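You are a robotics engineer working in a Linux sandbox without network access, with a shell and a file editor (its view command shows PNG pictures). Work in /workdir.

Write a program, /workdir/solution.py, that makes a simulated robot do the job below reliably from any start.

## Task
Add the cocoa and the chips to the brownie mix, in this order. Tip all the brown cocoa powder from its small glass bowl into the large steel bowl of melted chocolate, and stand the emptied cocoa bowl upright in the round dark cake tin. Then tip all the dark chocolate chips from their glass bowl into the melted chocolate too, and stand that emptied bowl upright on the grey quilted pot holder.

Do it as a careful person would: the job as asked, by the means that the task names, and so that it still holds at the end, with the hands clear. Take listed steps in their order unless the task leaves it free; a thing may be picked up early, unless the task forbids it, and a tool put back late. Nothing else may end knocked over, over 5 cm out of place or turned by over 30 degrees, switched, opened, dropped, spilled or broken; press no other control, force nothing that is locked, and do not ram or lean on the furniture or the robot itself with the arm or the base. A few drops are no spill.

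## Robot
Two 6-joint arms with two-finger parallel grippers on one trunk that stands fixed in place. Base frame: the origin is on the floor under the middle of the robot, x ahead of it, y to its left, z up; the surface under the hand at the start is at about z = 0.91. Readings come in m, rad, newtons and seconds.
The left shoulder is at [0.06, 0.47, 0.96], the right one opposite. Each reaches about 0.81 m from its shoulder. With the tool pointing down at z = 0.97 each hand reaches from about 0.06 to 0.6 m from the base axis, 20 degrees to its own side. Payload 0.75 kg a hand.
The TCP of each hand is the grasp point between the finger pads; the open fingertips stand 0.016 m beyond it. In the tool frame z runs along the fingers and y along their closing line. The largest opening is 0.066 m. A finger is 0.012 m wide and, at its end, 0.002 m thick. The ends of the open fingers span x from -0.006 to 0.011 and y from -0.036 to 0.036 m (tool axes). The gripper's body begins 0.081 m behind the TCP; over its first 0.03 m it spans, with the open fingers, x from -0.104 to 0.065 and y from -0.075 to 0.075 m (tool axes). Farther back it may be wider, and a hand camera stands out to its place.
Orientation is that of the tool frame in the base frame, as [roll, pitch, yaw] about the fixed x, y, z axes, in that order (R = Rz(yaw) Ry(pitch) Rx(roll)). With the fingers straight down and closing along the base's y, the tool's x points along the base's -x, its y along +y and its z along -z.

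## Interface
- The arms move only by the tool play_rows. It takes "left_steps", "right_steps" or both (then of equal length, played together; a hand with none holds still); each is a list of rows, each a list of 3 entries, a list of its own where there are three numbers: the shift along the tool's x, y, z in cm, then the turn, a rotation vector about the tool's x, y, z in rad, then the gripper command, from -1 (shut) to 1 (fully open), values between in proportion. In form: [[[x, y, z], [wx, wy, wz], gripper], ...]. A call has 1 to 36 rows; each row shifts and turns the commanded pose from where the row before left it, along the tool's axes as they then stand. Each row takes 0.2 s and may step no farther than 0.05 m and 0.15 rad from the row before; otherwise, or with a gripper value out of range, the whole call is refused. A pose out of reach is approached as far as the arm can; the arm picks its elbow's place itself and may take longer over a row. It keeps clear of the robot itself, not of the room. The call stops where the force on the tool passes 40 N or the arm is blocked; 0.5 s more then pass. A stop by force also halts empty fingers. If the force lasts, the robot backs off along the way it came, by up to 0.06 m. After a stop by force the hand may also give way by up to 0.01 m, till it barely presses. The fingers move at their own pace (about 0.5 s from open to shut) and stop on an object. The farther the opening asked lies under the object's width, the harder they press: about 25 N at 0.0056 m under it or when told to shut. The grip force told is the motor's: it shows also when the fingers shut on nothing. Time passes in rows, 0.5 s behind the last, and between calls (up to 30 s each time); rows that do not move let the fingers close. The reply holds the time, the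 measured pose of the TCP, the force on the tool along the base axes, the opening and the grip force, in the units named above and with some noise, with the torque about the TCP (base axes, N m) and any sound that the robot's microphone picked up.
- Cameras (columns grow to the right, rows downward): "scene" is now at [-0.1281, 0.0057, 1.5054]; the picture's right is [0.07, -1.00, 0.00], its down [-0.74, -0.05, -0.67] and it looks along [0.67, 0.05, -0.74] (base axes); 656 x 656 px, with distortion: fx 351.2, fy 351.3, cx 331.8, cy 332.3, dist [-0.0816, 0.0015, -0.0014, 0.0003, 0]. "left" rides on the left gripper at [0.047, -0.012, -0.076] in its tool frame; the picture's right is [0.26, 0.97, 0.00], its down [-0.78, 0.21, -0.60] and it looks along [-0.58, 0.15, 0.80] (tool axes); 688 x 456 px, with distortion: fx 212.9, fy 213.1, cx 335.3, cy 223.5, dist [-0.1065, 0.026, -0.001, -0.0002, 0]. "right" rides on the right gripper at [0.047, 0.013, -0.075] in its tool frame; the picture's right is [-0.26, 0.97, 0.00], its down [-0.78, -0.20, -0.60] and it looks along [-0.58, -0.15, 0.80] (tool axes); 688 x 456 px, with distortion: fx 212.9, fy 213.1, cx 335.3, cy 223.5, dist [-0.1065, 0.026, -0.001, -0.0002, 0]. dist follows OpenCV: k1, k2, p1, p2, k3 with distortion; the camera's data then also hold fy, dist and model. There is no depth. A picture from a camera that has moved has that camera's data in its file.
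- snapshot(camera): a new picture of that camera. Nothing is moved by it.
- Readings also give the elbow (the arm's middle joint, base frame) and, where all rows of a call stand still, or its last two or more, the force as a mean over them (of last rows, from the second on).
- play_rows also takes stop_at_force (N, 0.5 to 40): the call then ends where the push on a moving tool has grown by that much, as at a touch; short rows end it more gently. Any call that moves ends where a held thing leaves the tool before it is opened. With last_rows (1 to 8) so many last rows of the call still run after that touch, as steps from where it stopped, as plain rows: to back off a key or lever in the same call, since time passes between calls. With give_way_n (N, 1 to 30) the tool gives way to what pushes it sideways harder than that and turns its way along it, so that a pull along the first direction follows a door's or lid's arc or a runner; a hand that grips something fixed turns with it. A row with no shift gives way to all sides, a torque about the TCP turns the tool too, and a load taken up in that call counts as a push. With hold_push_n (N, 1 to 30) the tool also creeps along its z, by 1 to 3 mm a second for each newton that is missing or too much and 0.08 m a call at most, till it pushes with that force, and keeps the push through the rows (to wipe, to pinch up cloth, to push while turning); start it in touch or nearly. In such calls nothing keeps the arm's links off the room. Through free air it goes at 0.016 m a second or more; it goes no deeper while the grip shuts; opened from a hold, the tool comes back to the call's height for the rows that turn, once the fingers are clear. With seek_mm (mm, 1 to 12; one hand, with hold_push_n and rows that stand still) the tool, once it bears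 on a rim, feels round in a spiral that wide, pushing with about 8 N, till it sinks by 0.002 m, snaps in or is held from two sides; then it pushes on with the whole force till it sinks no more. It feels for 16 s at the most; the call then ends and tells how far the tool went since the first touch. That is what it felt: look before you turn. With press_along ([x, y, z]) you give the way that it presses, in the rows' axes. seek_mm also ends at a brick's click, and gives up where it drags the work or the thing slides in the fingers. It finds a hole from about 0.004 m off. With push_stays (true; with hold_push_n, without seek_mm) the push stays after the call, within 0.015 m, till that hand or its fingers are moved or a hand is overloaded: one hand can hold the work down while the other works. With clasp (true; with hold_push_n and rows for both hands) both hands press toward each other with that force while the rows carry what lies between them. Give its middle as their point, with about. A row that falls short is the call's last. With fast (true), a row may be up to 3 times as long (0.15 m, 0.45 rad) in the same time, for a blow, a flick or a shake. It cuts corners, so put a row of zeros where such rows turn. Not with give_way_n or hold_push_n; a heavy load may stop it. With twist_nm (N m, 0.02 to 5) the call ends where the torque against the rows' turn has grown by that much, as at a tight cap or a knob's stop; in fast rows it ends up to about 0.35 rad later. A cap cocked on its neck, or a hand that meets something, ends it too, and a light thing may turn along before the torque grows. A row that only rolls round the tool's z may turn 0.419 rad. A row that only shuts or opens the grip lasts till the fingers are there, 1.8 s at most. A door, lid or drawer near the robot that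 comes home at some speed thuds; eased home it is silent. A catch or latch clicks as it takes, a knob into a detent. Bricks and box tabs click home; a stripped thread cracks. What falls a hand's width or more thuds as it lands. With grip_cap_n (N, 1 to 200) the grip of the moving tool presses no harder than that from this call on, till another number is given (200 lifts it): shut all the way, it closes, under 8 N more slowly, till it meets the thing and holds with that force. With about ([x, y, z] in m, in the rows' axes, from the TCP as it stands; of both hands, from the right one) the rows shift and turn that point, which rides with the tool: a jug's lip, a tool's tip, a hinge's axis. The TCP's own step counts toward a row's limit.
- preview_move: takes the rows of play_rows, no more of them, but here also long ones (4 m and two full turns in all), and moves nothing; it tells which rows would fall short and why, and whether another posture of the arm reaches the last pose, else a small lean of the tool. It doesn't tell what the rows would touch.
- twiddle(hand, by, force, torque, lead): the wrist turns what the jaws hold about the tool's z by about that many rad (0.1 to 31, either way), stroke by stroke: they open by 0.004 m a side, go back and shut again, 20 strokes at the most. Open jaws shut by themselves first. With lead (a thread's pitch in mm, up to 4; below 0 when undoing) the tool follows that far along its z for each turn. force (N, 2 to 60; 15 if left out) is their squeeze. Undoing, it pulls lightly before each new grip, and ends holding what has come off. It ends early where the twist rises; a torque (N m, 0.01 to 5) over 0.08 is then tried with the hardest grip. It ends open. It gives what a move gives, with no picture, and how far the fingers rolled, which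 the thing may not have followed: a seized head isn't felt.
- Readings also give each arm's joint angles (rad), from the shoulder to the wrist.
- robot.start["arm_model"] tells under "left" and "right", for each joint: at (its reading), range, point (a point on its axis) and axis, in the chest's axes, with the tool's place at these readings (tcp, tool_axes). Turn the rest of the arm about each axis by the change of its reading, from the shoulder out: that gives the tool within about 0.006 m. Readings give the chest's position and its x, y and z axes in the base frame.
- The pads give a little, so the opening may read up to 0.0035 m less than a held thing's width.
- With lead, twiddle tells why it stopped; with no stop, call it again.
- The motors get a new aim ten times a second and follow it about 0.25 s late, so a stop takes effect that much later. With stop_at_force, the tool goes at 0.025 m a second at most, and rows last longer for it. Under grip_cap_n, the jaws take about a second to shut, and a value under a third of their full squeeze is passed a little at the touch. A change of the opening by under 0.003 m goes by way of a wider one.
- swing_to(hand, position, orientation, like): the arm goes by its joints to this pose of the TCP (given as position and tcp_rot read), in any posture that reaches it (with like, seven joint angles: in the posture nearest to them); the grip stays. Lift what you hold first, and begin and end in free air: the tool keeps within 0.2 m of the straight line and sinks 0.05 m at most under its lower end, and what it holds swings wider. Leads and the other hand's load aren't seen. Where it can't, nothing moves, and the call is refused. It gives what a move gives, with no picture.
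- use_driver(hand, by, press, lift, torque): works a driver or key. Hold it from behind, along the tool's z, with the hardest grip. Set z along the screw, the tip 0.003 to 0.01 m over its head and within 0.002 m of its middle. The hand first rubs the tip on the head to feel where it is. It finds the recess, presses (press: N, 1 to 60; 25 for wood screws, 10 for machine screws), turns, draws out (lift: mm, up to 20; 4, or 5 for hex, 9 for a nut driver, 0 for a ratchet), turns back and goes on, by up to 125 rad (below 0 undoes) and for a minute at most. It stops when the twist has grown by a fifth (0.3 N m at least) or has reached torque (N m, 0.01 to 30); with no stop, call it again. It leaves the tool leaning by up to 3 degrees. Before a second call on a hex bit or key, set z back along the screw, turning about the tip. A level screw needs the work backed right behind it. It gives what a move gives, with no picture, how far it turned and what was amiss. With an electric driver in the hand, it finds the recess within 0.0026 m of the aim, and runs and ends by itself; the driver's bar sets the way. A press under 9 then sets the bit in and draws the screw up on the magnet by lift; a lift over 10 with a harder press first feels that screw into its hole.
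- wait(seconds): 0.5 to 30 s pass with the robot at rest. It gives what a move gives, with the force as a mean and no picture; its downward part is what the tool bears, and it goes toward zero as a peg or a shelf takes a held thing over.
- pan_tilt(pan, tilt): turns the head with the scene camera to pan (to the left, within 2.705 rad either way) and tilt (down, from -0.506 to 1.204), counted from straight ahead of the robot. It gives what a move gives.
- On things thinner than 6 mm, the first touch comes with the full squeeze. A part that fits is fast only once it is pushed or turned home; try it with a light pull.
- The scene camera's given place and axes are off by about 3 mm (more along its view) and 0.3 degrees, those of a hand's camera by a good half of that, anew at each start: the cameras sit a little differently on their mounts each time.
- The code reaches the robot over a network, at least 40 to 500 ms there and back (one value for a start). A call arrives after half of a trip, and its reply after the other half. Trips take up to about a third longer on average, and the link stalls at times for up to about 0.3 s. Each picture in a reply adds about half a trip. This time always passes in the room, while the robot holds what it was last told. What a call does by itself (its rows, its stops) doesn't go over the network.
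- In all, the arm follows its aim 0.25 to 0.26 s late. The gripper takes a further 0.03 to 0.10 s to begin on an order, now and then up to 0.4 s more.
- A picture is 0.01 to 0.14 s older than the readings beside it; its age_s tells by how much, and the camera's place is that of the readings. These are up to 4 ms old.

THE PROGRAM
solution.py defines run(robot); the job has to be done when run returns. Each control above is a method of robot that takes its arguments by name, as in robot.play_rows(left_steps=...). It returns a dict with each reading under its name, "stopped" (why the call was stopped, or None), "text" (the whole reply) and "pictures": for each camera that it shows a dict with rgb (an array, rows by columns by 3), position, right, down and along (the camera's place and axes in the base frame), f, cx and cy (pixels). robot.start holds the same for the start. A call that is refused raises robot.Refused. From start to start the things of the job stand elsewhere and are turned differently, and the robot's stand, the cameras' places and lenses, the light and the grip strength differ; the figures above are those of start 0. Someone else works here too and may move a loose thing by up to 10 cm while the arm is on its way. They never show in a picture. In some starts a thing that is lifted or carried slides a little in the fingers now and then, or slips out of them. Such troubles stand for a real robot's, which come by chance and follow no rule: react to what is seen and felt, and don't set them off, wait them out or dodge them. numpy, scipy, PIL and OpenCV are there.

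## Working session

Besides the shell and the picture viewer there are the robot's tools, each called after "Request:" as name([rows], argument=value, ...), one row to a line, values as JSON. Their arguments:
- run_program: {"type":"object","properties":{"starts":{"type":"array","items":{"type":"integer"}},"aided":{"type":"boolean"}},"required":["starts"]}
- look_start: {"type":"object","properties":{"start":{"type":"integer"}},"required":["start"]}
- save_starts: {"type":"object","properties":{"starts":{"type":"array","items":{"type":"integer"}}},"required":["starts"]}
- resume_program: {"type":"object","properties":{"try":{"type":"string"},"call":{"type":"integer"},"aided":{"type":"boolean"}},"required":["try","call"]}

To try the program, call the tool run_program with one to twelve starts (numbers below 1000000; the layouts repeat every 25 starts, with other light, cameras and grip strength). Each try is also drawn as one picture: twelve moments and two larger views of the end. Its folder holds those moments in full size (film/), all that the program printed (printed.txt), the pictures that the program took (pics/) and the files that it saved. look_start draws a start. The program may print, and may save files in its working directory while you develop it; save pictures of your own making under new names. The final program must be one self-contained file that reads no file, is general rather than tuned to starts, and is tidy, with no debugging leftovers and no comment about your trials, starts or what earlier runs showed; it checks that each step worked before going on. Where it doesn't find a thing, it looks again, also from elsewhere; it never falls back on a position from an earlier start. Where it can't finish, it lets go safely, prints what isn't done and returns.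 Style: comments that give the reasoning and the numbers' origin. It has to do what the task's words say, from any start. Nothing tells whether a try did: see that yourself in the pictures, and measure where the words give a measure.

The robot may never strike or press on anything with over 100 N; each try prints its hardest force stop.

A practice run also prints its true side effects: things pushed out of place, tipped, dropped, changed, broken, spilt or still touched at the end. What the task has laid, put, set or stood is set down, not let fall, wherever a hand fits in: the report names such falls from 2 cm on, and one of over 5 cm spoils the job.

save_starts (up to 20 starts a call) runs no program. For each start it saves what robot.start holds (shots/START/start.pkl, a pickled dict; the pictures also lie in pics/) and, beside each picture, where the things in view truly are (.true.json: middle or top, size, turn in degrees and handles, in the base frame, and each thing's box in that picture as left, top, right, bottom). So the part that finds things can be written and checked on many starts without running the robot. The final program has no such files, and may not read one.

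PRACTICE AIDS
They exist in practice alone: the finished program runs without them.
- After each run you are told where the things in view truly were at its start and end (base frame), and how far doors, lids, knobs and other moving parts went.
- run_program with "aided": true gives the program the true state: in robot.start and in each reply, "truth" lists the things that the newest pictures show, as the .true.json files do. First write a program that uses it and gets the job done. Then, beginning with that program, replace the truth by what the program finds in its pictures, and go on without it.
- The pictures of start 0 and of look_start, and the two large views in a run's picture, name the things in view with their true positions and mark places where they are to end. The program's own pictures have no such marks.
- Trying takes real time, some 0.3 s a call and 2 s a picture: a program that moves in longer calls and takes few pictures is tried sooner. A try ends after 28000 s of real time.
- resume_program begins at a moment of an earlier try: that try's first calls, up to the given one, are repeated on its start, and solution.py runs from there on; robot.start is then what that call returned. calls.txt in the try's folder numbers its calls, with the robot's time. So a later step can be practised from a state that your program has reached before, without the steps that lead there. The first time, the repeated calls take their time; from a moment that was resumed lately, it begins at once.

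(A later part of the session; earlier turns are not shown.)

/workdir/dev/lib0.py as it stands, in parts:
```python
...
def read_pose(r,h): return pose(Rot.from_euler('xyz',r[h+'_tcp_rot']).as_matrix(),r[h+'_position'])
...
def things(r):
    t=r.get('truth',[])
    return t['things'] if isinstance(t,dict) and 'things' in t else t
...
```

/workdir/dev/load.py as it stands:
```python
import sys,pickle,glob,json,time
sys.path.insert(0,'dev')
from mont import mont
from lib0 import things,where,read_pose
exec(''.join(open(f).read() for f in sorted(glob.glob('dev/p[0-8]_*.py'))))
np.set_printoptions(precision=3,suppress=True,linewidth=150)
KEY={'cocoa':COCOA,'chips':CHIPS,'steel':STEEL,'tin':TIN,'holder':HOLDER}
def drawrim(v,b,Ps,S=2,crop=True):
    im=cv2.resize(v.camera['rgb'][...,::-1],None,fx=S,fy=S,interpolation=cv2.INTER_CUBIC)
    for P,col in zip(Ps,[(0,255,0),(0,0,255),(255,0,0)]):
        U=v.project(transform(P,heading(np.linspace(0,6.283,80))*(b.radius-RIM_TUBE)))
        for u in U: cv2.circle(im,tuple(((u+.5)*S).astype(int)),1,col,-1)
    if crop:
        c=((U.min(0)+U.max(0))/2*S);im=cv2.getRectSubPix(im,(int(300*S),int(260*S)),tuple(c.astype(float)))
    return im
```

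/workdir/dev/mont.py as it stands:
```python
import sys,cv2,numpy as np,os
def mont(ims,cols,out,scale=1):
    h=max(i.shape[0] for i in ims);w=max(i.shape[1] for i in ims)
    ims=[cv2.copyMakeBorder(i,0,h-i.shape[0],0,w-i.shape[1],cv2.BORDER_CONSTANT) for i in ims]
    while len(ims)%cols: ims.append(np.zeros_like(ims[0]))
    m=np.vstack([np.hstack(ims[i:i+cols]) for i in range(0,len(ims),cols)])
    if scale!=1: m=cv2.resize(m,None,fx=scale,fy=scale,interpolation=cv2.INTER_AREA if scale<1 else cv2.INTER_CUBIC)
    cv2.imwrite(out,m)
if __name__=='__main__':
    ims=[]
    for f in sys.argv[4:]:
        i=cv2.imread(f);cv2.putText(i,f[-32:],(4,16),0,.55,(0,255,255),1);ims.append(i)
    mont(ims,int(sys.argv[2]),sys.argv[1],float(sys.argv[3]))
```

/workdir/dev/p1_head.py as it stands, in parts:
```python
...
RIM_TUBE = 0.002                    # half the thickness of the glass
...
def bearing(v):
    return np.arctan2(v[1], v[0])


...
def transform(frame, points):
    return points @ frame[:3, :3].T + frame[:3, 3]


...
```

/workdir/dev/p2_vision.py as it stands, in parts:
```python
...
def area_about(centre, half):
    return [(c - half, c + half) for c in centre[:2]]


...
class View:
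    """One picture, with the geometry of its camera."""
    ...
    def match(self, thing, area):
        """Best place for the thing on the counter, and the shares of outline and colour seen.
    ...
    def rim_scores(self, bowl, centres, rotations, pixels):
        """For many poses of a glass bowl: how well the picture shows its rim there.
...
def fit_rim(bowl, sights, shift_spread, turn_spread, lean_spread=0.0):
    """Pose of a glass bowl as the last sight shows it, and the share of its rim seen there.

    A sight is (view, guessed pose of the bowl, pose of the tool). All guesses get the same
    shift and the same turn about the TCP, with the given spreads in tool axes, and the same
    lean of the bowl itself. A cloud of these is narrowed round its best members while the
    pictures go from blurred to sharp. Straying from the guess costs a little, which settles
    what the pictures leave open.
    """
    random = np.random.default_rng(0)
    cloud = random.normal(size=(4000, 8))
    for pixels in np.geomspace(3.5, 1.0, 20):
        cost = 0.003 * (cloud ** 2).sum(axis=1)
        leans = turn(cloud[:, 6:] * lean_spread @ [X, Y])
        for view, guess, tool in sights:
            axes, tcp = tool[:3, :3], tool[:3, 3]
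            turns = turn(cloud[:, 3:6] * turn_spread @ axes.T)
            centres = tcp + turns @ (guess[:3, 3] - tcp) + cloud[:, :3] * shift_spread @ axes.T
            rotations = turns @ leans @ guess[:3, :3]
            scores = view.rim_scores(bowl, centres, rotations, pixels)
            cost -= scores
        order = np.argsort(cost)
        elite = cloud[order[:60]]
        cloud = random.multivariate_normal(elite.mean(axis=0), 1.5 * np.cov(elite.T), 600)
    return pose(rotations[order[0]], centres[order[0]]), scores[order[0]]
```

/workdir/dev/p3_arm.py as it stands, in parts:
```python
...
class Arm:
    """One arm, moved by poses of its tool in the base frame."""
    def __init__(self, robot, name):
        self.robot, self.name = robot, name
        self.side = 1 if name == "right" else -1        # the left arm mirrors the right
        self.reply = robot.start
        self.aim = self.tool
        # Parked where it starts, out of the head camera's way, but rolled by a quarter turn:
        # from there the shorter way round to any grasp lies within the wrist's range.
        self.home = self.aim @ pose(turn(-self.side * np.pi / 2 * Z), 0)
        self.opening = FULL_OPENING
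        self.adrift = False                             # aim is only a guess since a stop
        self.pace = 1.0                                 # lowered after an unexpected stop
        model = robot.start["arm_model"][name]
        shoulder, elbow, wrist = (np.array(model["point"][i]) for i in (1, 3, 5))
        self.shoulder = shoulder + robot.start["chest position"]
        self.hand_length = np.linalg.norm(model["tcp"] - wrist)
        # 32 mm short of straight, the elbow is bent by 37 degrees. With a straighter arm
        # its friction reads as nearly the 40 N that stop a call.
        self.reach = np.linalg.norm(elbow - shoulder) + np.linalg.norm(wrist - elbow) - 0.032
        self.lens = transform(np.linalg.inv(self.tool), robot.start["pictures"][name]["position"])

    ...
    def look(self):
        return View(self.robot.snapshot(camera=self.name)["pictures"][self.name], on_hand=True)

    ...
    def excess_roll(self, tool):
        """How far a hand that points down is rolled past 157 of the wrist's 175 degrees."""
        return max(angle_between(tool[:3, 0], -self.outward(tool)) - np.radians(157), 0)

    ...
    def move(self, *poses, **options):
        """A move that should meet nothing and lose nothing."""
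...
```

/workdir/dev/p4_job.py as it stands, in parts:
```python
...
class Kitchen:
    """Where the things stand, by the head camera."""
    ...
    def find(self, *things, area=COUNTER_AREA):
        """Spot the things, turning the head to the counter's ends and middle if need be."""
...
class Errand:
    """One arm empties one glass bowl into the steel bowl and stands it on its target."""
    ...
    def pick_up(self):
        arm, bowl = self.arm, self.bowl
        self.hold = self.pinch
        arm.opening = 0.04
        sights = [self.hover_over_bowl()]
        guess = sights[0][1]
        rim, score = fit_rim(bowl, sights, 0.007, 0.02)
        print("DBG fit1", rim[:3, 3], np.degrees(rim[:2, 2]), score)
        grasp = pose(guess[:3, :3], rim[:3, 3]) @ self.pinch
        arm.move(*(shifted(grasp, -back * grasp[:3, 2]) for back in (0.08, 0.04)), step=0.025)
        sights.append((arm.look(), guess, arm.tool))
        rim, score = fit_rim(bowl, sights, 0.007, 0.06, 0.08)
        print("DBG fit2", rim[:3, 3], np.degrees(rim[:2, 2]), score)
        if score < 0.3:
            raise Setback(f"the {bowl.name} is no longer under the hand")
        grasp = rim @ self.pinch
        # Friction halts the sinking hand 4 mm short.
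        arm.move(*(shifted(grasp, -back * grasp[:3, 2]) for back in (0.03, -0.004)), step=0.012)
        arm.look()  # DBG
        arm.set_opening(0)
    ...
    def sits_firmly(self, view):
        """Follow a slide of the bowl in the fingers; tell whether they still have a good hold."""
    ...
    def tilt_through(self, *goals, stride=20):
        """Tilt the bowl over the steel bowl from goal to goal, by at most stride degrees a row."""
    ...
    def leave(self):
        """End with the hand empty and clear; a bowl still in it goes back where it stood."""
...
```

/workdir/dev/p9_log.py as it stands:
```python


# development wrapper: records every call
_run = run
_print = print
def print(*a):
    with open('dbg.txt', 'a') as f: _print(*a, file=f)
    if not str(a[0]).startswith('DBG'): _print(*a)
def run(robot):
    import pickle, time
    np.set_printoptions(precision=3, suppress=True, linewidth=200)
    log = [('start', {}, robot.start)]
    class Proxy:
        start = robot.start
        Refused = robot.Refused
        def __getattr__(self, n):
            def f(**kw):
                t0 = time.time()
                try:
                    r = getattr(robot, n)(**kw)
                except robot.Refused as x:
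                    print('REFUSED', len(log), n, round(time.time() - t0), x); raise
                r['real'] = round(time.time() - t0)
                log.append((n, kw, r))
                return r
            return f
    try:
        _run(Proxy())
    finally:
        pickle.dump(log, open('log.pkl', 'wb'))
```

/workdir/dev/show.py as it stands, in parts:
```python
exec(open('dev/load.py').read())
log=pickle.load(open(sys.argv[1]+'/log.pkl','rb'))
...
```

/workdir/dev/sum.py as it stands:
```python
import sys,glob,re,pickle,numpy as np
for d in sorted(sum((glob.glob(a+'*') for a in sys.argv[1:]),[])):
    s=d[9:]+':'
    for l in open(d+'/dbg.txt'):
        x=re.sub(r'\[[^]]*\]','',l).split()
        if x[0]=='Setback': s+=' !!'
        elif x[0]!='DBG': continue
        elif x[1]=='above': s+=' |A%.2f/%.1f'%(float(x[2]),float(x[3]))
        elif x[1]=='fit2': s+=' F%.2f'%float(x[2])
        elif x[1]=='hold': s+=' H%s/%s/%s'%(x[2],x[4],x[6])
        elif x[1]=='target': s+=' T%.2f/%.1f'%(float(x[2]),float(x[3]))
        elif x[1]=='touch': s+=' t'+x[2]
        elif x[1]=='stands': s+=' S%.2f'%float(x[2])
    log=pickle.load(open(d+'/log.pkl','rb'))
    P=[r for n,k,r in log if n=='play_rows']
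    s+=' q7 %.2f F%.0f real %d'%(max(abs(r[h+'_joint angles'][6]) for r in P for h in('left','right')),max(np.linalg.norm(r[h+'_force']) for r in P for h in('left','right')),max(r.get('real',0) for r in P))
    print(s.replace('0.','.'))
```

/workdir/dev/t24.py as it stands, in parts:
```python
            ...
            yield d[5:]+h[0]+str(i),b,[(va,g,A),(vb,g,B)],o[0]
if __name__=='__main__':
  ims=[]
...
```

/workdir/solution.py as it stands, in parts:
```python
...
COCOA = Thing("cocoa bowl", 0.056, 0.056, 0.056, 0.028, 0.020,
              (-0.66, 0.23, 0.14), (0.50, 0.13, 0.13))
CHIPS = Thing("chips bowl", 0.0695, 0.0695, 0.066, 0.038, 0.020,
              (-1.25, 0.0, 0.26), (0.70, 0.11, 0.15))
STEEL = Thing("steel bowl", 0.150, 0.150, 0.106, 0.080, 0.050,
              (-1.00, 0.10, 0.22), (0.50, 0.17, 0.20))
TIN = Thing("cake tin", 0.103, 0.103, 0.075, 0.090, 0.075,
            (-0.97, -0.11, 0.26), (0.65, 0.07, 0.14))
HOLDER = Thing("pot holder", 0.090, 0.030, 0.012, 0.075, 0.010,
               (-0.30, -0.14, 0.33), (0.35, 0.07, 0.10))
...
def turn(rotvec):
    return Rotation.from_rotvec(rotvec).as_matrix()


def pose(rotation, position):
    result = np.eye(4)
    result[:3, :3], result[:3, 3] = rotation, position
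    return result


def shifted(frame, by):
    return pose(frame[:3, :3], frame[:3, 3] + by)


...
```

View /workdir/view/a.png

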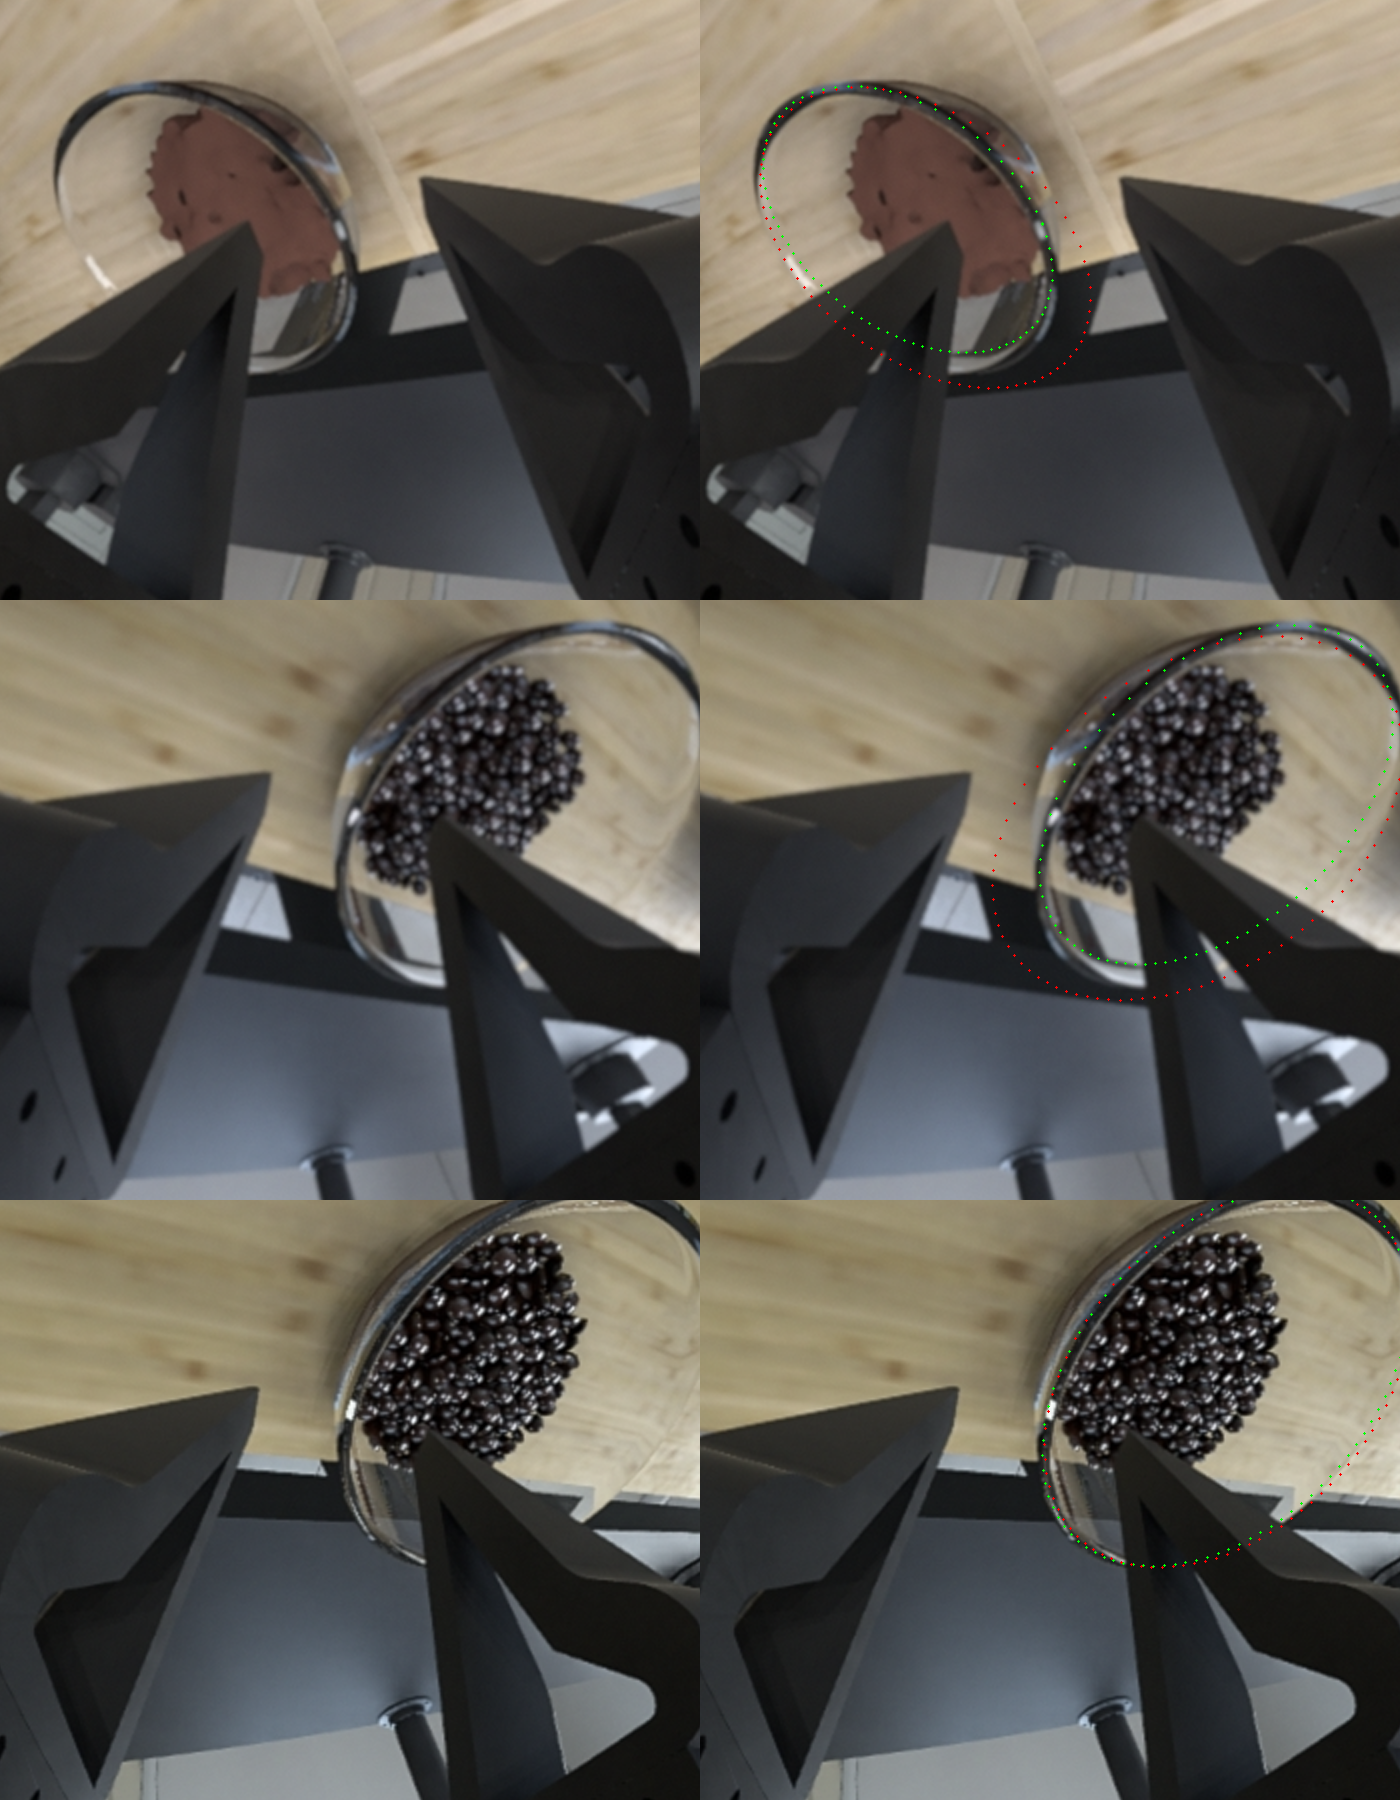

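```bash
cd /workdir && python3 - <<'E'
p='dev/p4_job.py';s=open(p).read()
old="""        arm.move(*(shifted(grasp, -back * grasp[:3, 2]) for back in (0.08, 0.04)), step=0.025)
        sights.append((arm.look(), guess, arm.tool))
"""
new="""        for back in (0.10, 0.04):
            arm.move(shifted(grasp, -0.04 * grasp[:3, 2] + (back - 0.04) * Z), step=0.025)
            sights.append((arm.look(), guess, arm.tool))
"""
assert old in s;s=s.replace(old,new);open(p,'w').write(s)
p='dev/p3_arm.py';s=open(p).read()
s=s.replace("rolled past 157 of","rolled past 150 of").replace("np.radians(157)","np.radians(150)");open(p,'w').write(s)
p='dev/p2_vision.py';s=open(p).read()
old=s[s.index("    random = np.random.default_rng(0)"):]
new='''    random = np.random.default_rng(0)

    def search():
        cloud = random.normal(size=(4000, 8))
        for pixels in np.geomspace(3.5, 1.0, 20):
            cost = 0.003 * (cloud ** 2).sum(axis=1)
            leans = turn(cloud[:, 6:] * lean_spread @ [X, Y])
            for view, guess, tool in sights:
                axes, tcp = tool[:3, :3], tool[:3, 3]
                turns = turn(cloud[:, 3:6] * turn_spread @ axes.T)
                centres = tcp + turns @ (guess[:3, 3] - tcp) + cloud[:, :3] * shift_spread @ axes.T
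                rotations = turns @ leans @ guess[:3, :3]
                scores = view.rim_scores(bowl, centres, rotations, pixels)
                cost -= scores
            order = np.argsort(cost)
            elite = cloud[order[:60]]
            cloud = random.multivariate_normal(elite.mean(axis=0), 1.5 * np.cov(elite.T), 600)
        best = order[0]
        return cost[best], pose(rotations[best], centres[best]), scores[best]

    return min((search() for _ in sights), key=lambda found: found[0])[1:]

'''
s=s.replace(old,new);open(p,'w').write(s)
E
cat > dev/x_pick.py <<'E'

def run(robot):
    kitchen = Kitchen(robot)
    errands = (Errand(kitchen, Arm(robot, "right"), COCOA, TIN, 0.004),
               Errand(kitchen, Arm(robot, "left"), CHIPS, HOLDER, HOLDER.height))
    for e in errands:
        try:
            e.regripped = True
            e.arm.move(e.arm.home)
            kitchen.find(STEEL, TIN, e.target, e.bowl)
            e.pick_up()
            e.tilt_through(30)
            e.sits_firmly(e.arm.look())
        except Setback as s:
            print("Setback", s)
        e.leave()
E
cat dev/p[0-8]_*.py dev/x_pick.py dev/p9_log.py > solution.py; python3 -c "import ast;ast.parse(open('solution.py').read())"
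```

```text
(no output)
```

Request:
run_program(starts=[44,8,38,39,18,41], aided=true)

```text
start 44: the program ran to its end; ended at 80 s after 44 calls; force stops 0; side effects: none; picture: runs/023_start44/film.png
truly, at the start (base frame, m): small glass bowl of cocoa middle [0.382, -0.295, 0.938], turned 109.0 degrees; large steel mixing bowl middle [0.54, 0.0, 0.963], turned -90.0 degrees; cake tin top [0.63, -0.26, 0.914], turned -90.0 degrees; glass bowl of chocolate chips middle [0.404, 0.293, 0.943], turned 49.0 degrees; pot holder middle [0.63, 0.27, 0.916], turned -90.0 degrees
truly, at the end (base frame, m): small glass bowl of cocoa middle [0.386, -0.297, 0.938], turned 94.0 degrees; large steel mixing bowl middle [0.54, 0.0, 0.963], turned -90.0 degrees; cake tin top [0.63, -0.26, 0.914], turned -90.0 degrees; glass bowl of chocolate chips middle [0.405, 0.295, 0.943], turned 55.0 degrees; pot holder middle [0.63, 0.27, 0.916], turned -90.0 degrees
truly, parts that move: top right bench unit drawer slides from 0 (shut) to 475 (open) mm: 0 at the start, 0 to 0 on the way, 0 at the end; top left bench unit drawer slides from 0 (shut) to 475 (open) mm: 0 at the start, 0 to 0 on the way, 0 at the end; second left bench unit drawer slides from 0 (shut) to 475 (open) mm: 0 at the start, 0 to 0 on the way, 0 at the end

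start 8: the program ran to its end; ended at 87 s after 44 calls; force stops 0; side effects: none; picture: runs/023_start8/film.png
truly, at the start (base frame, m): small glass bowl of cocoa middle [0.368, -0.327, 0.938], turned -93.0 degrees; large steel mixing bowl middle [0.49, -0.05, 0.963], turned -90.0 degrees; cake tin top [0.606, -0.32, 0.914], turned 180.0 degrees; glass bowl of chocolate chips middle [0.342, 0.25, 0.943], turned 109.0 degrees; pot holder middle [0.58, 0.22, 0.916], turned -90.0 degrees; cake tin middle [0.606, -0.32, 0.947], turned 180.0 degrees; top left bench unit drawer middle [0.517, 0.565, 0.779], slid to 0.0 (shut 0.0, open 0.475)
truly, at the end (base frame, m): small glass bowl of cocoa middle [0.37, -0.329, 0.938], turned -96.0 degrees; large steel mixing bowl middle [0.49, -0.05, 0.963], turned -90.0 degrees; cake tin top [0.606, -0.32, 0.914], turned 180.0 degrees; glass bowl of chocolate chips middle [0.346, 0.254, 0.943], turned 112.0 degrees; pot holder middle [0.58, 0.22, 0.916], turned -90.0 degrees; cake tin middle [0.606, -0.32, 0.947], turned 180.0 degrees; top left bench unit drawer middle [0.517, 0.565, 0.779], slid to 0.0 (shut 0.0, open 0.475)
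truly, parts that move: top left bench unit drawer slides from 0 (shut) to 475 (open) mm: 0 at the start, 0 to 0 on the way, 0 at the end; top right bench unit drawer slides from 0 (shut) to 475 (open) mm: 0 at the start, 0 to 0 on the way, 0 at the end; second left bench unit drawer slides from 0 (shut) to 475 (open) mm: 0 at the start, 0 to 0 on the way, 0 at the end

start 38: the program ran to its end; ended at 62 s after 36 calls; force stops 0; side effects: none; picture: runs/023_start38/film.png
truly, at the start (base frame, m): small glass bowl of cocoa middle [0.35, -0.278, 0.938], turned 51.0 degrees; large steel mixing bowl middle [0.49, 0.0, 0.963], turned -90.0 degrees; cake tin top [0.58, -0.26, 0.914], turned -90.0 degrees; glass bowl of chocolate chips middle [0.357, 0.301, 0.943], turned -48.0 degrees; pot holder middle [0.58, 0.27, 0.916], turned -90.0 degrees; cake tin middle [0.58, -0.26, 0.947], turned -90.0 degrees
truly, at the end (base frame, m): small glass bowl of cocoa middle [0.353, -0.279, 0.938], turned 41.0 degrees; large steel mixing bowl middle [0.49, 0.0, 0.963], turned -90.0 degrees; cake tin top [0.58, -0.26, 0.914], turned -90.0 degrees; glass bowl of chocolate chips middle [0.357, 0.302, 0.943], turned -53.0 degrees; pot holder middle [0.58, 0.27, 0.916], turned -90.0 degrees; cake tin middle [0.58, -0.26, 0.947], turned -90.0 degrees; top left bench unit drawer middle [0.517, 0.615, 0.779], slid to 0.0 (shut 0.0, open 0.475)
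truly, parts that move: top right bench unit drawer slides from 0 (shut) to 475 (open) mm: 0 at the start, 0 to 0 on the way, 0 at the end; top left bench unit drawer slides from 0 (shut) to 475 (open) mm: 0 at the start, 0 to 0 on the way, 0 at the end
Setback the fingers did not close on the rim alone

start 39: the program ran to its end; ended at 73 s after 44 calls; force stops 0; side effects: none; picture: runs/023_start39/film.png
truly, at the start (base frame, m): small glass bowl of cocoa middle [0.343, -0.319, 0.938], turned 3.0 degrees; large steel mixing bowl middle [0.49, -0.05, 0.963], turned -90.0 degrees; cake tin top [0.58, -0.31, 0.914], turned -90.0 degrees; glass bowl of chocolate chips middle [0.367, 0.212, 0.943], turned 116.0 degrees; pot holder middle [0.58, 0.22, 0.916], turned -90.0 degrees; cake tin middle [0.58, -0.31, 0.947], turned -90.0 degrees; kitchen scale tare button middle [0.594, 0.695, 0.929], slid to -0.0 (shut 0.0, open 0.002); top left bench unit drawer middle [0.517, 0.565, 0.779], slid to 0.0 (shut 0.0, open 0.475)
truly, at the end (base frame, m): small glass bowl of cocoa middle [0.342, -0.324, 0.938], turned -11.0 degrees; large steel mixing bowl middle [0.49, -0.05, 0.963], turned -90.0 degrees; cake tin top [0.58, -0.31, 0.914], turned -90.0 degrees; glass bowl of chocolate chips middle [0.366, 0.217, 0.943], turned 115.0 degrees; pot holder middle [0.58, 0.22, 0.916], turned -90.0 degrees; cake tin middle [0.58, -0.31, 0.947], turned -90.0 degrees; kitchen scale tare button middle [0.594, 0.695, 0.929], slid to -0.0 (shut 0.0, open 0.002); top left bench unit drawer middle [0.517, 0.565, 0.779], slid to 0.0 (shut 0.0, open 0.475); large glass bowl of sugar middle [0.705, 0.47, 0.963], turned -90.0 degrees
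truly, parts that move: kitchen scale tare button slides from 0 (shut) to 2 (open) mm: -0 at the start, -0 to -0 on the way, -0 at the end; top left bench unit drawer slides from 0 (shut) to 475 (open) mm: 0 at the start, 0 to 0 on the way, 0 at the end; top right bench unit drawer slides from 0 (shut) to 475 (open) mm: 0 at the start, 0 to 0 on the way, 0 at the end

start 18: the program ran to its end; ended at 72 s after 33 calls; force stops 0; side effects: none; picture: runs/023_start18/film.png
truly, at the start (base frame, m): small glass bowl of cocoa middle [0.374, -0.333, 0.938], turned -5.0 degrees; large steel mixing bowl middle [0.508, 0.006, 0.963], turned -177.0 degrees; cake tin top [0.572, -0.275, 0.914], turned -1.0 degrees; glass bowl of chocolate chips middle [0.337, 0.322, 0.943], turned -87.0 degrees; pot holder middle [0.58, 0.27, 0.916], turned -90.0 degrees; cake tin middle [0.572, -0.275, 0.947], turned -1.0 degrees
truly, at the end (base frame, m): small glass bowl of cocoa middle [0.377, -0.332, 0.938], turned -6.0 degrees; large steel mixing bowl middle [0.508, 0.006, 0.963], turned -177.0 degrees; cake tin top [0.572, -0.275, 0.914], turned -1.0 degrees; glass bowl of chocolate chips middle [0.337, 0.322, 0.943], turned -87.0 degrees; pot holder middle [0.58, 0.27, 0.916], turned -90.0 degrees; cake tin middle [0.572, -0.275, 0.947], turned -1.0 degrees
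truly, parts that move: top right bench unit drawer slides from 0 (shut) to 475 (open) mm: 0 at the start, 0 to 0 on the way, 0 at the end; second right bench unit drawer slides from 0 (shut) to 475 (open) mm: 0 at the start, 0 to 0 on the way, 0 at the end; top left bench unit drawer slides from 0 (shut) to 475 (open) mm: 0 at the start, 0 to 0 on the way, 0 at the end; kitchen scale tare button slides from 0 (shut) to 2 (open) mm: -0 at the start, -0 to -0 on the way, -0 at the end
Setback the chips bowl is no longer under the hand

start 41: the program ran to its end; ended at 85 s after 46 calls; force stops 0; side effects: none; picture: runs/023_start41/film.png
truly, at the start (base frame, m): small glass bowl of cocoa middle [0.303, -0.241, 0.938], turned -179.0 degrees; large steel mixing bowl middle [0.44, 0.0, 0.963], turned -90.0 degrees; cake tin top [0.53, -0.26, 0.914], turned -90.0 degrees; glass bowl of chocolate chips middle [0.308, 0.328, 0.943], turned 165.0 degrees; pot holder middle [0.53, 0.27, 0.916], turned -90.0 degrees; cake tin middle [0.53, -0.26, 0.947], turned -90.0 degrees; large glass bowl of sugar middle [0.655, 0.52, 0.963], turned -90.0 degrees; kitchen scale tare button middle [0.544, 0.745, 0.929], slid to -0.0 (shut 0.0, open 0.002); top right bench unit drawer middle [0.467, -0.615, 0.779], slid to 0.0 (shut 0.0, open 0.475); top left bench unit drawer middle [0.467, 0.615, 0.779], slid to 0.0 (shut 0.0, open 0.475)
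truly, at the end (base frame, m): small glass bowl of cocoa middle [0.31, -0.234, 0.938], turned 177.0 degrees; large steel mixing bowl middle [0.44, 0.0, 0.963], turned -90.0 degrees; cake tin top [0.53, -0.26, 0.914], turned -90.0 degrees; glass bowl of chocolate chips middle [0.306, 0.334, 0.943], turned 169.0 degrees; pot holder middle [0.53, 0.27, 0.916], turned -90.0 degrees; cake tin middle [0.53, -0.26, 0.947], turned -90.0 degrees; large glass bowl of sugar middle [0.655, 0.52, 0.963], turned -90.0 degrees; top left bench unit drawer middle [0.467, 0.615, 0.779], slid to 0.0 (shut 0.0, open 0.475); top right bench unit drawer middle [0.467, -0.615, 0.779], slid to 0.0 (shut 0.0, open 0.475)
truly, parts that move: kitchen scale tare button slides from 0 (shut) to 2 (open) mm: -0 at the start, -0 to -0 on the way, -0 at the end; top right bench unit drawer slides from 0 (shut) to 475 (open) mm: 0 at the start, 0 to 0 on the way, 0 at the end; top left bench unit drawer slides from 0 (shut) to 475 (open) mm: 0 at the start, 0 to 0 on the way, 0 at the end; second left bench unit drawer slides from 0 (shut) to 475 (open) mm: 0 at the start, 0 to 0 on the way, 0 at the end
```

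```bash
cd /workdir; python3 dev/sum.py runs/023; grep -h "fit\|above" runs/023_start38/dbg.txt runs/023_start18/dbg.txt
cat > dev/t31.py <<'E'
exec(open('dev/load.py').read())
def cases3(pats):
    for d in sorted(sum((glob.glob(a+'*') for a in pats),[])):
        log=pickle.load(open(d+'/log.pkl','rb'))
        for i in range(2,len(log)-4):
            n,kw,r=log[i]
            if n!='snapshot' or kw['camera']=='scene' or log[i+2][1].get('camera')!=kw['camera'] or log[i+4][1].get('camera')!=kw['camera']: continue
            h=kw['camera'];T=[read_pose(log[i+k][2],h) for k in(-1,1,3)]
            if not(log[i-1][2][h+'_width']>.035 and T[0][2,3]>1.045 and T[1][2,3]>1.035 and .97<T[2][2,3]<1.03): continue
            b=COCOA if h=='right' else CHIPS
            o=[o for o in things(r) if b.name[:5] in o['name']]
            if not o or o[0]['centre'][2]<.9: continue
            p=np.array(o[0]['centre']);V=[View(log[i+k][2]['pictures'][h],1) for k in(0,2,4)]
            seen=V[0].match(replace(b,tolerance=(np.inf,)*3),area_about(p,.15))[0]
            g=pose(turn(bearing(-T[0][:3,2])*Z),seen+(b.height-RIM_TUBE)*Z)
            yield d[5:]+h[0]+str(i),b,[(v,g,t) for v,t in zip(V,T)],log,i,h
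if __name__=='__main__':
  ims=[]
  for name,b,S,log,i,h in cases3(sys.argv[1:]):
    rim,sc=fit_rim(b,S,.007,.06,.08)
    e=(transform(rim,b.radius*X)-transform(S[1][1],b.radius*X))*1e3
    print(name,'%.2f'%sc,e.round())
    if h=='left': ims.append(np.hstack([drawrim(S[0][0],b,[S[0][1]],S=1.5),drawrim(S[1][0],b,[S[0][1]],S=1.5),drawrim(S[2][0],b,[rim,S[0][1]],S=1.5)]))
  cv2.imwrite('view/a.png',np.vstack(ims[:4]))
E
python3 dev/t31.py runs/023
```

```text
start18: |A.76/1.0 F.34 H.37/6/8 H.4/10/3 t7 t5 |A.51/.5 F.23 !! q7 2.81 F14 real 15
start38: |A.67/1.0 F.46 H.37/11/4 H.31/6/10 t4 t4 |A.56/.7 F.40 !! q7 2.76 F26 real 22
start39: |A.58/1.0 F.49 H.4/5/18 H.33/9/5 t-14 t-14 |A.58/.7 F.38 H.43/5/10 H.37/3/15 t3 t3 q7 2.86 F26 real 16
start41: |A.76/.9 F.42 H.18/10/9 H.35/16/5 t25 t6 t5 |A.60/.6 F.44 H.45/4/11 H.39/5/16 t-15 t-14 q7 2.77 F30 real 23
start44: |A.60/1.0 F.38 H.34/5/12 H.3/9/11 t-4 t-4 |A.58/.8 F.34 H.35/16/16 H.34/5/19 t-10 t-10 q7 2.78 F29 real 21
start8: |A.73/1.0 F.43 H.34/7/7 H.39/9/3 t-1 t-1 |A.60/.6 F.43 H.38/6/8 H.33/5/12 t-5 t-5 q7 2.83 F26 real 24
DBG above [ 0.354 -0.286  0.91 ] 0.6684324741363525 0.9950739 -102.84408006939647
DBG fit1 [ 0.352 -0.287  0.963] [-0.579 -0.028] 0.6003137
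DBG fit2 [ 0.347 -0.281  0.956] [-4.226  0.491] 0.45829415
DBG above [0.354 0.296 0.91 ] 0.5602726340293884 0.73333335 108.74302968753783
DBG fit1 [0.354 0.298 0.974] [0.257 0.072] 0.5523829
DBG fit2 [0.345 0.289 0.937] [  5.773 -14.546] 0.39976546
DBG above [ 0.368 -0.328  0.91 ] 0.7646263241767883 0.9885058 -112.42361145674472
DBG fit1 [ 0.367 -0.326  0.963] [-0.696 -0.905] 0.7552924
DBG fit2 [ 0.374 -0.33   0.968] [2.111 1.959] 0.3367935
DBG above [0.346 0.344 0.91 ] 0.5052570700645447 0.52 111.34269538306836
DBG fit1 [0.345 0.345 0.97 ] [-0.35  -0.611] 0.44437504
DBG fit2 [0.331 0.33  0.958] [17.144  5.616] 0.22888239
023_start18r4 0.34 [ 5. -1.  7.]
023_start18l27 0.22 [-12. -11. -15.]
023_start38r4 0.47 [-5.  5. -8.]
023_start38l26 0.47 [-15.  -9.  -7.]
023_start39r4 0.48 [-10.   4. -16.]
023_start39l26 0.40 [ 2.  8. -5.]
023_start41r4 0.41 [ 8. -0.  1.]
023_start41l28 0.44 [ -6.  -6. -12.]
023_start44r4 0.39 [-5.  5. -7.]
023_start44l26 0.34 [ -4.  -7. -12.]
023_start8r4 0.42 [ 1. -2. -4.]
023_start8l26 0.41 [ 1. -3. -3.]
```

View /workdir/view/a.png

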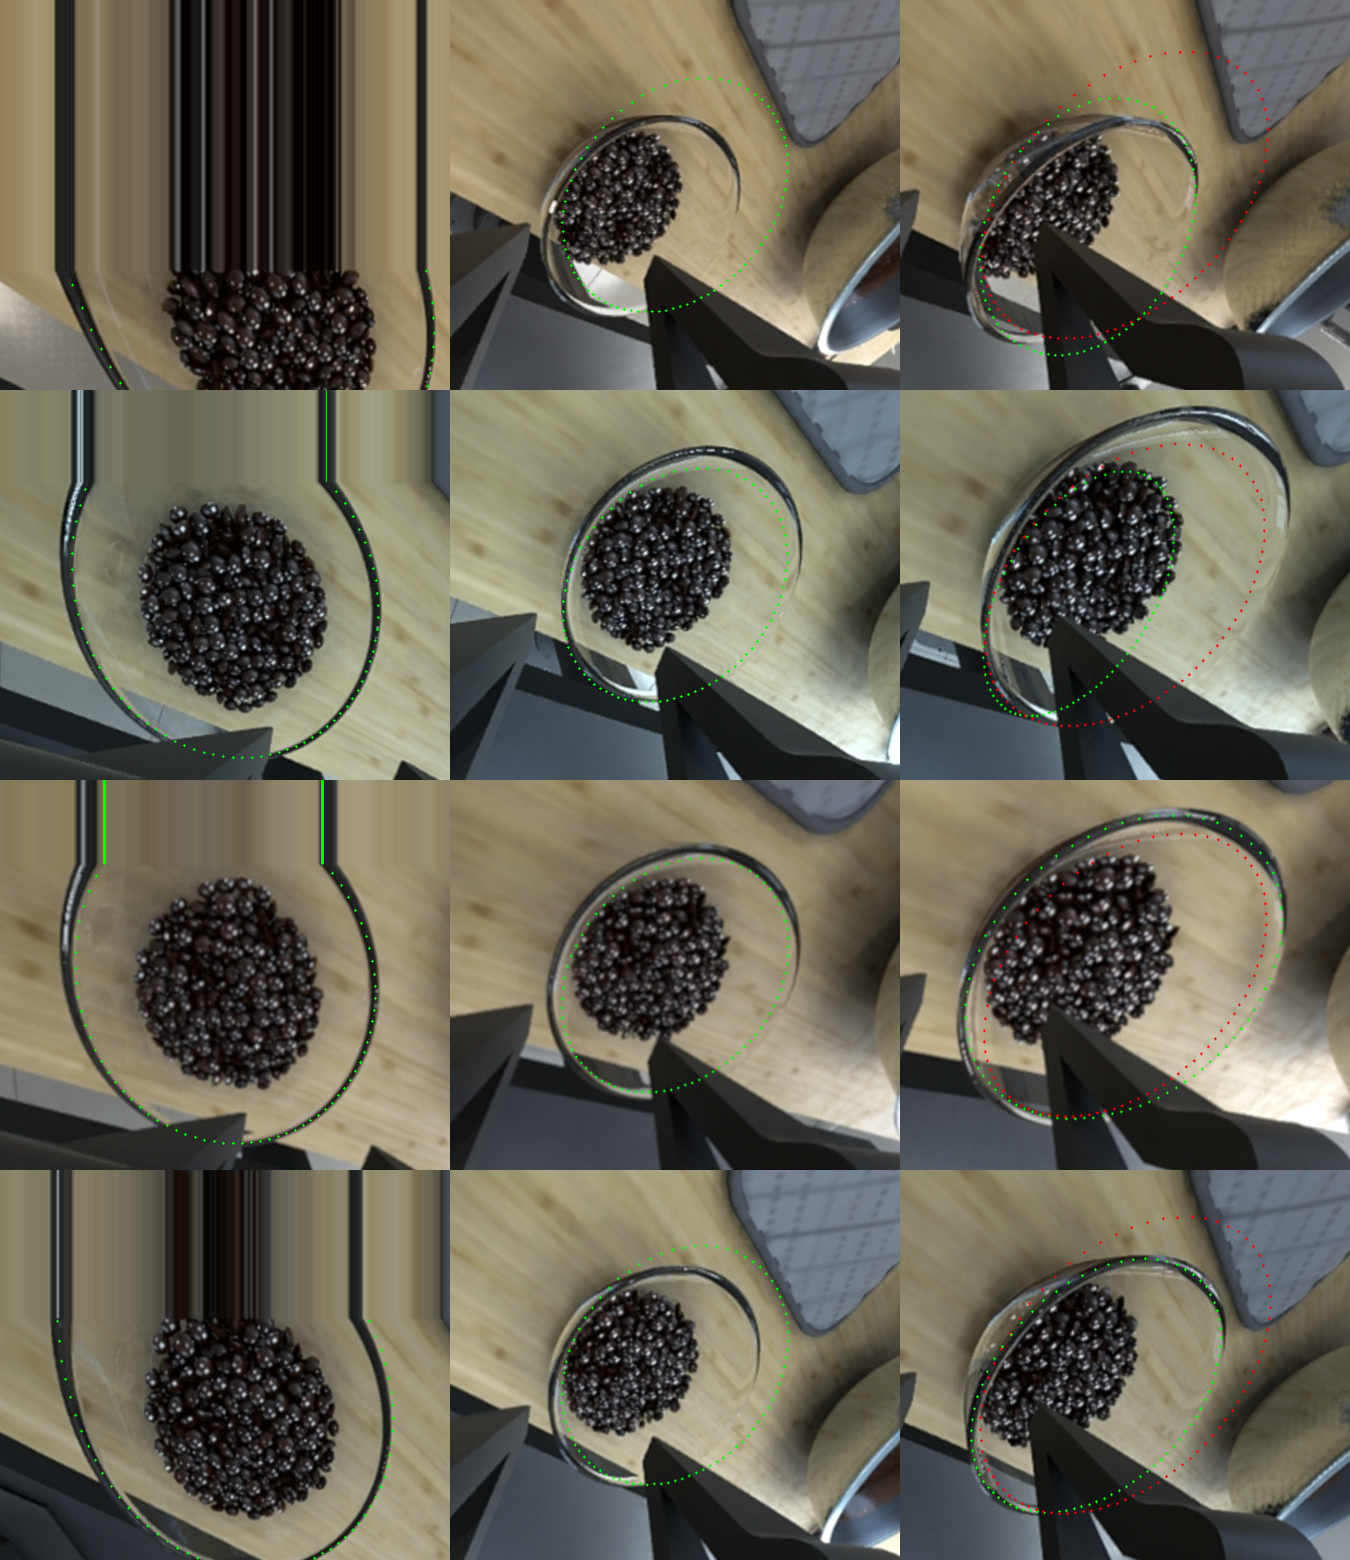

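```bash
cd /workdir && python3 dev/show.py runs/019_start38 36 46 | cut -c1-330; echo; python3 dev/show.py runs/019_start44 36 42 | cut -c1-330; echo; python3 dev/show.py runs/022_start38 38 43 | cut -c1-200; sed -n 36,42p runs/019_start38/calls.txt | cut -c1-150; ls runs/020_start38; cat runs/020_start38/printed.txt | head -5; grep -l "slipped" runs/*/printed.txt
```

```text
36 l 5r dt 2.2 [0.301 0.334 0.962] e[-0.  1.  4.] F[2.3, 0.2, 7.5] w0.0401
37 snapshot {'camera': 'left'} [0.357, 0.301, 0.943] tilt 0
38 l 3r dt 1.6 [0.3   0.333 0.961] e[-1. -0.  3.] F[0.2, -2.2, 8.9] w0.0036
39 l 7r dt 2.0 [0.301 0.335 1.111] e[-0.  0. -7.] F[-3.9, 0.4, -10.5] w0.0
40 l 3r dt 1.5 [0.301 0.336 1.112] e[-0.  0. -6.] F[-3.2, -0.4, -9.4] w0.022heard=crash
41 l 15r dt 3.5 [0.298 0.469 1.157] e[-2. -0. -1.] F[-9.8, -0.2, -13.4] w0.022
42 snapshot {'camera': 'scene'} [7.77, -2.979, -59.985] tilt 63
43 l 18r dt 5.8 [0.367 0.033 1.069] e[ 0.  3. -5.] F[-14.7, 20.4, -13.5] w0.0397
44 snapshot {'camera': 'left'} [7.77, -2.979, -59.985] tilt 63
45 l 1r dt 1.0 [0.367 0.031 1.07 ] e[-1.  0. -5.] F[-15.5, 22.4, -13.5] w0.0397
46 snapshot {'camera': 'left'} [7.77, -2.979, -59.985] tilt 63

36 l 5r dt 2.2 [0.353 0.33  0.959] e[1. 1. 4.] F[-0.3, -0.4, 6.2] w0.0398
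37 snapshot {'camera': 'left'} [0.404, 0.293, 0.943] tilt 0
38 l 3r dt 2.3 [0.353 0.329 0.958] e[ 0. -0.  3.] F[-2.5, -0.5, 5.4] w0.0044
39 l 8r dt 2.8 [0.351 0.324 1.11 ] e[ 1. -1. -7.] F[1.4, -2.6, 4.1] w0.0002 stopped in row 8 (left hand): the held thing left the tool; the commanheard=crash stopped in row 8 (left hand)=the held thing left the tool; the commanded pose is now the measured one
40 l 3r dt 1.8 [0.351 0.324 1.11 ] e[ 0.  0. -0.] F[2.5, -1.7, 3.1] w0.0221
41 l 15r dt 3.7 [0.303 0.47  1.152] e[ 2. -0. -7.] F[-0.1, -1.1, -8.6] w0.0221
42 snapshot {'camera': 'scene'} [7.776, -2.997, -60.022] tilt 131

38 l 5r dt 2.7 [0.345 0.359 0.956] e[1. 2. 5.] F[2.7, 0.4, 7.6] w0.0401
39 snapshot {'camera': 'left'} [0.357, 0.301, 0.943] tilt 0
40 l 3r dt 1.5 [0.345 0.358 0.955] e[0. 1. 3.] F[0.4, 1.2, 7.2] w0.0039
41 l 8r dt 2.3 [0.349 0.362 1.106] e[ -0.   1. -12.] F[-3.0, 1.4, -13.7] w0.0039
42 snapshot {'camera': 'left'} [0.358, 0.302, 1.089] tilt 8
43 l 16r dt 4.5 [ 0.378 -0.01   1.146] e[  2.  -1. -11.] F[2.1, -3.5, 4.5] w0.004
36 59.4 s play_rows
37 59.5 s snapshot
38 61.0 s play_rows
39 63.0 s play_rows
40 64.5 s play_rows
41 68.0 s play_rows
42 68.1 s snapshot
calls.txt
film
film.png
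pics
printed.txt
solution.py
63.0 0.0 None
None None [([0.231, 0.385, 0.872], 52)]
None None [([0.231, 0.383, 0.871], 49)]
None None [([0.231, 0.383, 0.871], 49)]
None None [([0.231, 0.383, 0.871], 49)]
runs/007_start8/printed.txt
runs/018_start26/printed.txt
runs/019_start38/printed.txt
runs/019_start39/printed.txt
runs/019_start44/printed.txt
```

```bash
cd /workdir && cat runs/020_start38/solution.py | tail -15; cat > dev/t32.py <<'E'
exec(open('dev/load.py').read())
for d in sorted(glob.glob('runs/*/log.pkl')):
    if not ('slipped' in open(d[:-7]+'printed.txt').read()): continue
    log=pickle.load(open(d,'rb'))
    w={'left':1,'right':1};last={}
    for i,(n,kw,r) in enumerate(log):
        if n!='play_rows': continue
        h='left' if 'left_steps' in kw else 'right'
        if .0012<w[h]<.008 and r[h+'_width']<.0012:
            key='cocoa' if h=='right' else 'chips'
            b=[(j,o['centre'],o['tilt']) for j in range(len(log)) for o in things(log[j][2]) if key in o['name']]
            print(d,i,h,read_pose(r,h)[:3,3],'az',round(np.degrees(bearing(-read_pose(r,h)[:3,2]))),[x for x in b if x[0]<i][-1],[x for x in b if x[0]>i][:1],r.get('heard'))
        w[h]=r[h+'_width']
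E
python3 dev/t32.py
```

```text
def run(robot):
    r=robot.play_rows(**{'left_steps': [[[0.1030750541064892, 0.5064941723700165, -2.304964026603085], [-0.006713607040015678, 0.04445720206642749, 0.03470542702328322], -1.0], [[0.0, 0.586656502232381, -2.1894318729218907], [0.0, 0.0, 0.0], -1.0], [[0.0, 0.586656502232381, -2.1894318729218907], [0.0, 0.0, 0.0], -1.0], [[0.0, 0.586656502232381, -2.1894318729218907], [0.0, 0.0, 0.0], -1.0], [[0.0, 0.586656502232381, -2.1894318729218907], [0.0, 0.0, 0.0], -1.0], [[0.0, 0.586656502232381, -2.1894318729218907], [0.0, 0.0, 0.0], -1.0], [[0.0, 0.586656502232381, -2.1894318729218907], [0.0, 0.0, 0.0], -1.0]]})
    print(r['t'],r['left_width'],r.get('heard'))
    for i in range(6):
        r=robot.snapshot(camera='left' if i%2==0 else 'scene')
        t=r.get('truth',[]);t=t['things'] if isinstance(t,dict) else t
        print(r.get('t'),r.get('heard'),[(o.get('centre'),o.get('tilt')) for o in t if 'chips' in o['name']])
runs/007_start8/log.pkl 35 left [0.291 0.292 1.081] az 144 (34, [0.344, 0.255, 0.945], 4) [(36, [0.34, 0.255, 0.943], 0)] None
runs/018_start26/log.pkl 27 right [ 0.419 -0.241  1.097] az -149 (26, [0.605, -0.017, 1.067], 23) [(28, [0.485, -0.193, 0.938], 0)] None
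runs/018_start26/log.pkl 39 right [ 0.439 -0.235  1.094] az -147 (38, [0.492, -0.194, 0.939], 2) [(40, [0.445, -0.225, 0.938], 0)] None
runs/019_start38/log.pkl 39 left [0.301 0.335 1.111] az 152 (38, [0.358, 0.301, 0.943], 0) [(40, [7.77, -2.979, -59.985], 63)] None
runs/019_start39/log.pkl 9 right [ 0.298 -0.347  1.102] az -154 (8, [0.346, -0.328, 0.94], 5) [(10, [0.297, -0.336, 0.938], 0)] None
runs/019_start39/log.pkl 62 left [0.49  0.216 1.109] az 144 (61, [0.375, -0.004, 1.065], 7) [(63, [0.473, 0.217, 0.95], 18)] None
runs/019_start44/log.pkl 39 left [0.351 0.324 1.11 ] az 154 (38, [0.408, 0.293, 0.943], 1) [(40, [7.776, -2.997, -60.022], 131)] crash
```

```bash
cd /workdir && cat dev/r_pour2.py | cut -c1-200; cut -c1-200 dev/model.txt; python3 dev/show.py runs/019_start38 27 33 | cut -c1-120;  python3 dev/show.py runs/019_start44 27 33 | cut -c1-120
```

```text
def run(robot):
    import time
    class P:
        start={**MODEL,**{k:v for k,v in robot.wait(seconds=.5).items() if k!='pictures'}}
        play_rows=staticmethod(robot.play_rows);snapshot=staticmethod(robot.snapshot)
    a=Arm(P,'right');a.opening=0
    k=Kitchen(P);k.places[STEEL]=np.array([.438,-.048,.91])
    e=Errand(k,a,COCOA,TIN,.004)
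    a.aim=a.drawn_into_reach(e.pouring(55))
    t0=time.time();print('t',P.start['t'],'tilt',e.tilt)
    try:
        e.tilt_through(EMPTY_TILT,stride=2.4)
    except robot.Refused as x:
        print('refused',repr(x))
    print('real',time.time()-t0);t0=time.time()
    a.reply=robot.wait(seconds=.5)
    print('real',time.time()-t0,'t',a.reply['t'],'tilt',e.tilt)
    print(a.reply['text'][:900])
    robot.snapshot(camera='right');robot.snapshot(camera='scene')
{'arm_model': {'left': {'at': [0.0014, -0.33702, 0.0, 1.58633, -0.00122, 1.90136, 0.00279], 'range': [[-3.05433, 3.05433], [-1.81514, 1.22173], [0.0, 0.0], [0.03491, 3.10669], [-3.05433, 3.05433], [-1
27 r 3r dt 1.5 [ 0.547 -0.282  0.963] e[-0. -0. -0.] F[11.1, 4.4, 4.4] w0.0219
28 r 7r dt 2.0 [ 0.535 -0.286  1.084] e[-1.  1. -2.] F[-12.8, -4.7, -10.0] w0.0219
29 snapshot {'camera': 'right'} [0.6, -0.269, 0.942] tilt 0
30 r 14r dt 3.7 [ 0.304 -0.47   1.157] e[ 3.  0. -1.] F[12.6, 0.6, 8.2] w0.0219
31 snapshot {'camera': 'scene'} [0.6, -0.269, 0.942] tilt 0
32 l 15r dt 5.2 [0.362 0.249 1.073] e[-3.  4. -2.] F[-10.2, 9.0, -7.8] w0.0401
33 snapshot {'camera': 'left'} [0.357, 0.301, 0.943] tilt 0
27 r 3r dt 1.7 [ 0.595 -0.278  0.96 ] e[0. 0. 0.] F[-14.6, -4.8, -5.9] w0.0221
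28 r 8r dt 2.3 [ 0.558 -0.291  1.071] e[  3.   2. -15.] F[-2.8, 0.6, -9.9] w0.0221
29 snapshot {'camera': 'right'} [0.645, -0.265, 0.942] tilt 0
30 r 14r dt 3.7 [ 0.305 -0.471  1.159] e[ 4. -0.  1.] F[11.3, 1.2, 9.2] w0.0221
31 snapshot {'camera': 'scene'} [0.645, -0.265, 0.942] tilt 0
32 l 15r dt 5.5 [0.402 0.241 1.075] e[-3.  3. -0.] F[-10.7, 7.2, -6.1] w0.0398
33 snapshot {'camera': 'left'} [0.404, 0.293, 0.943] tilt 0
```

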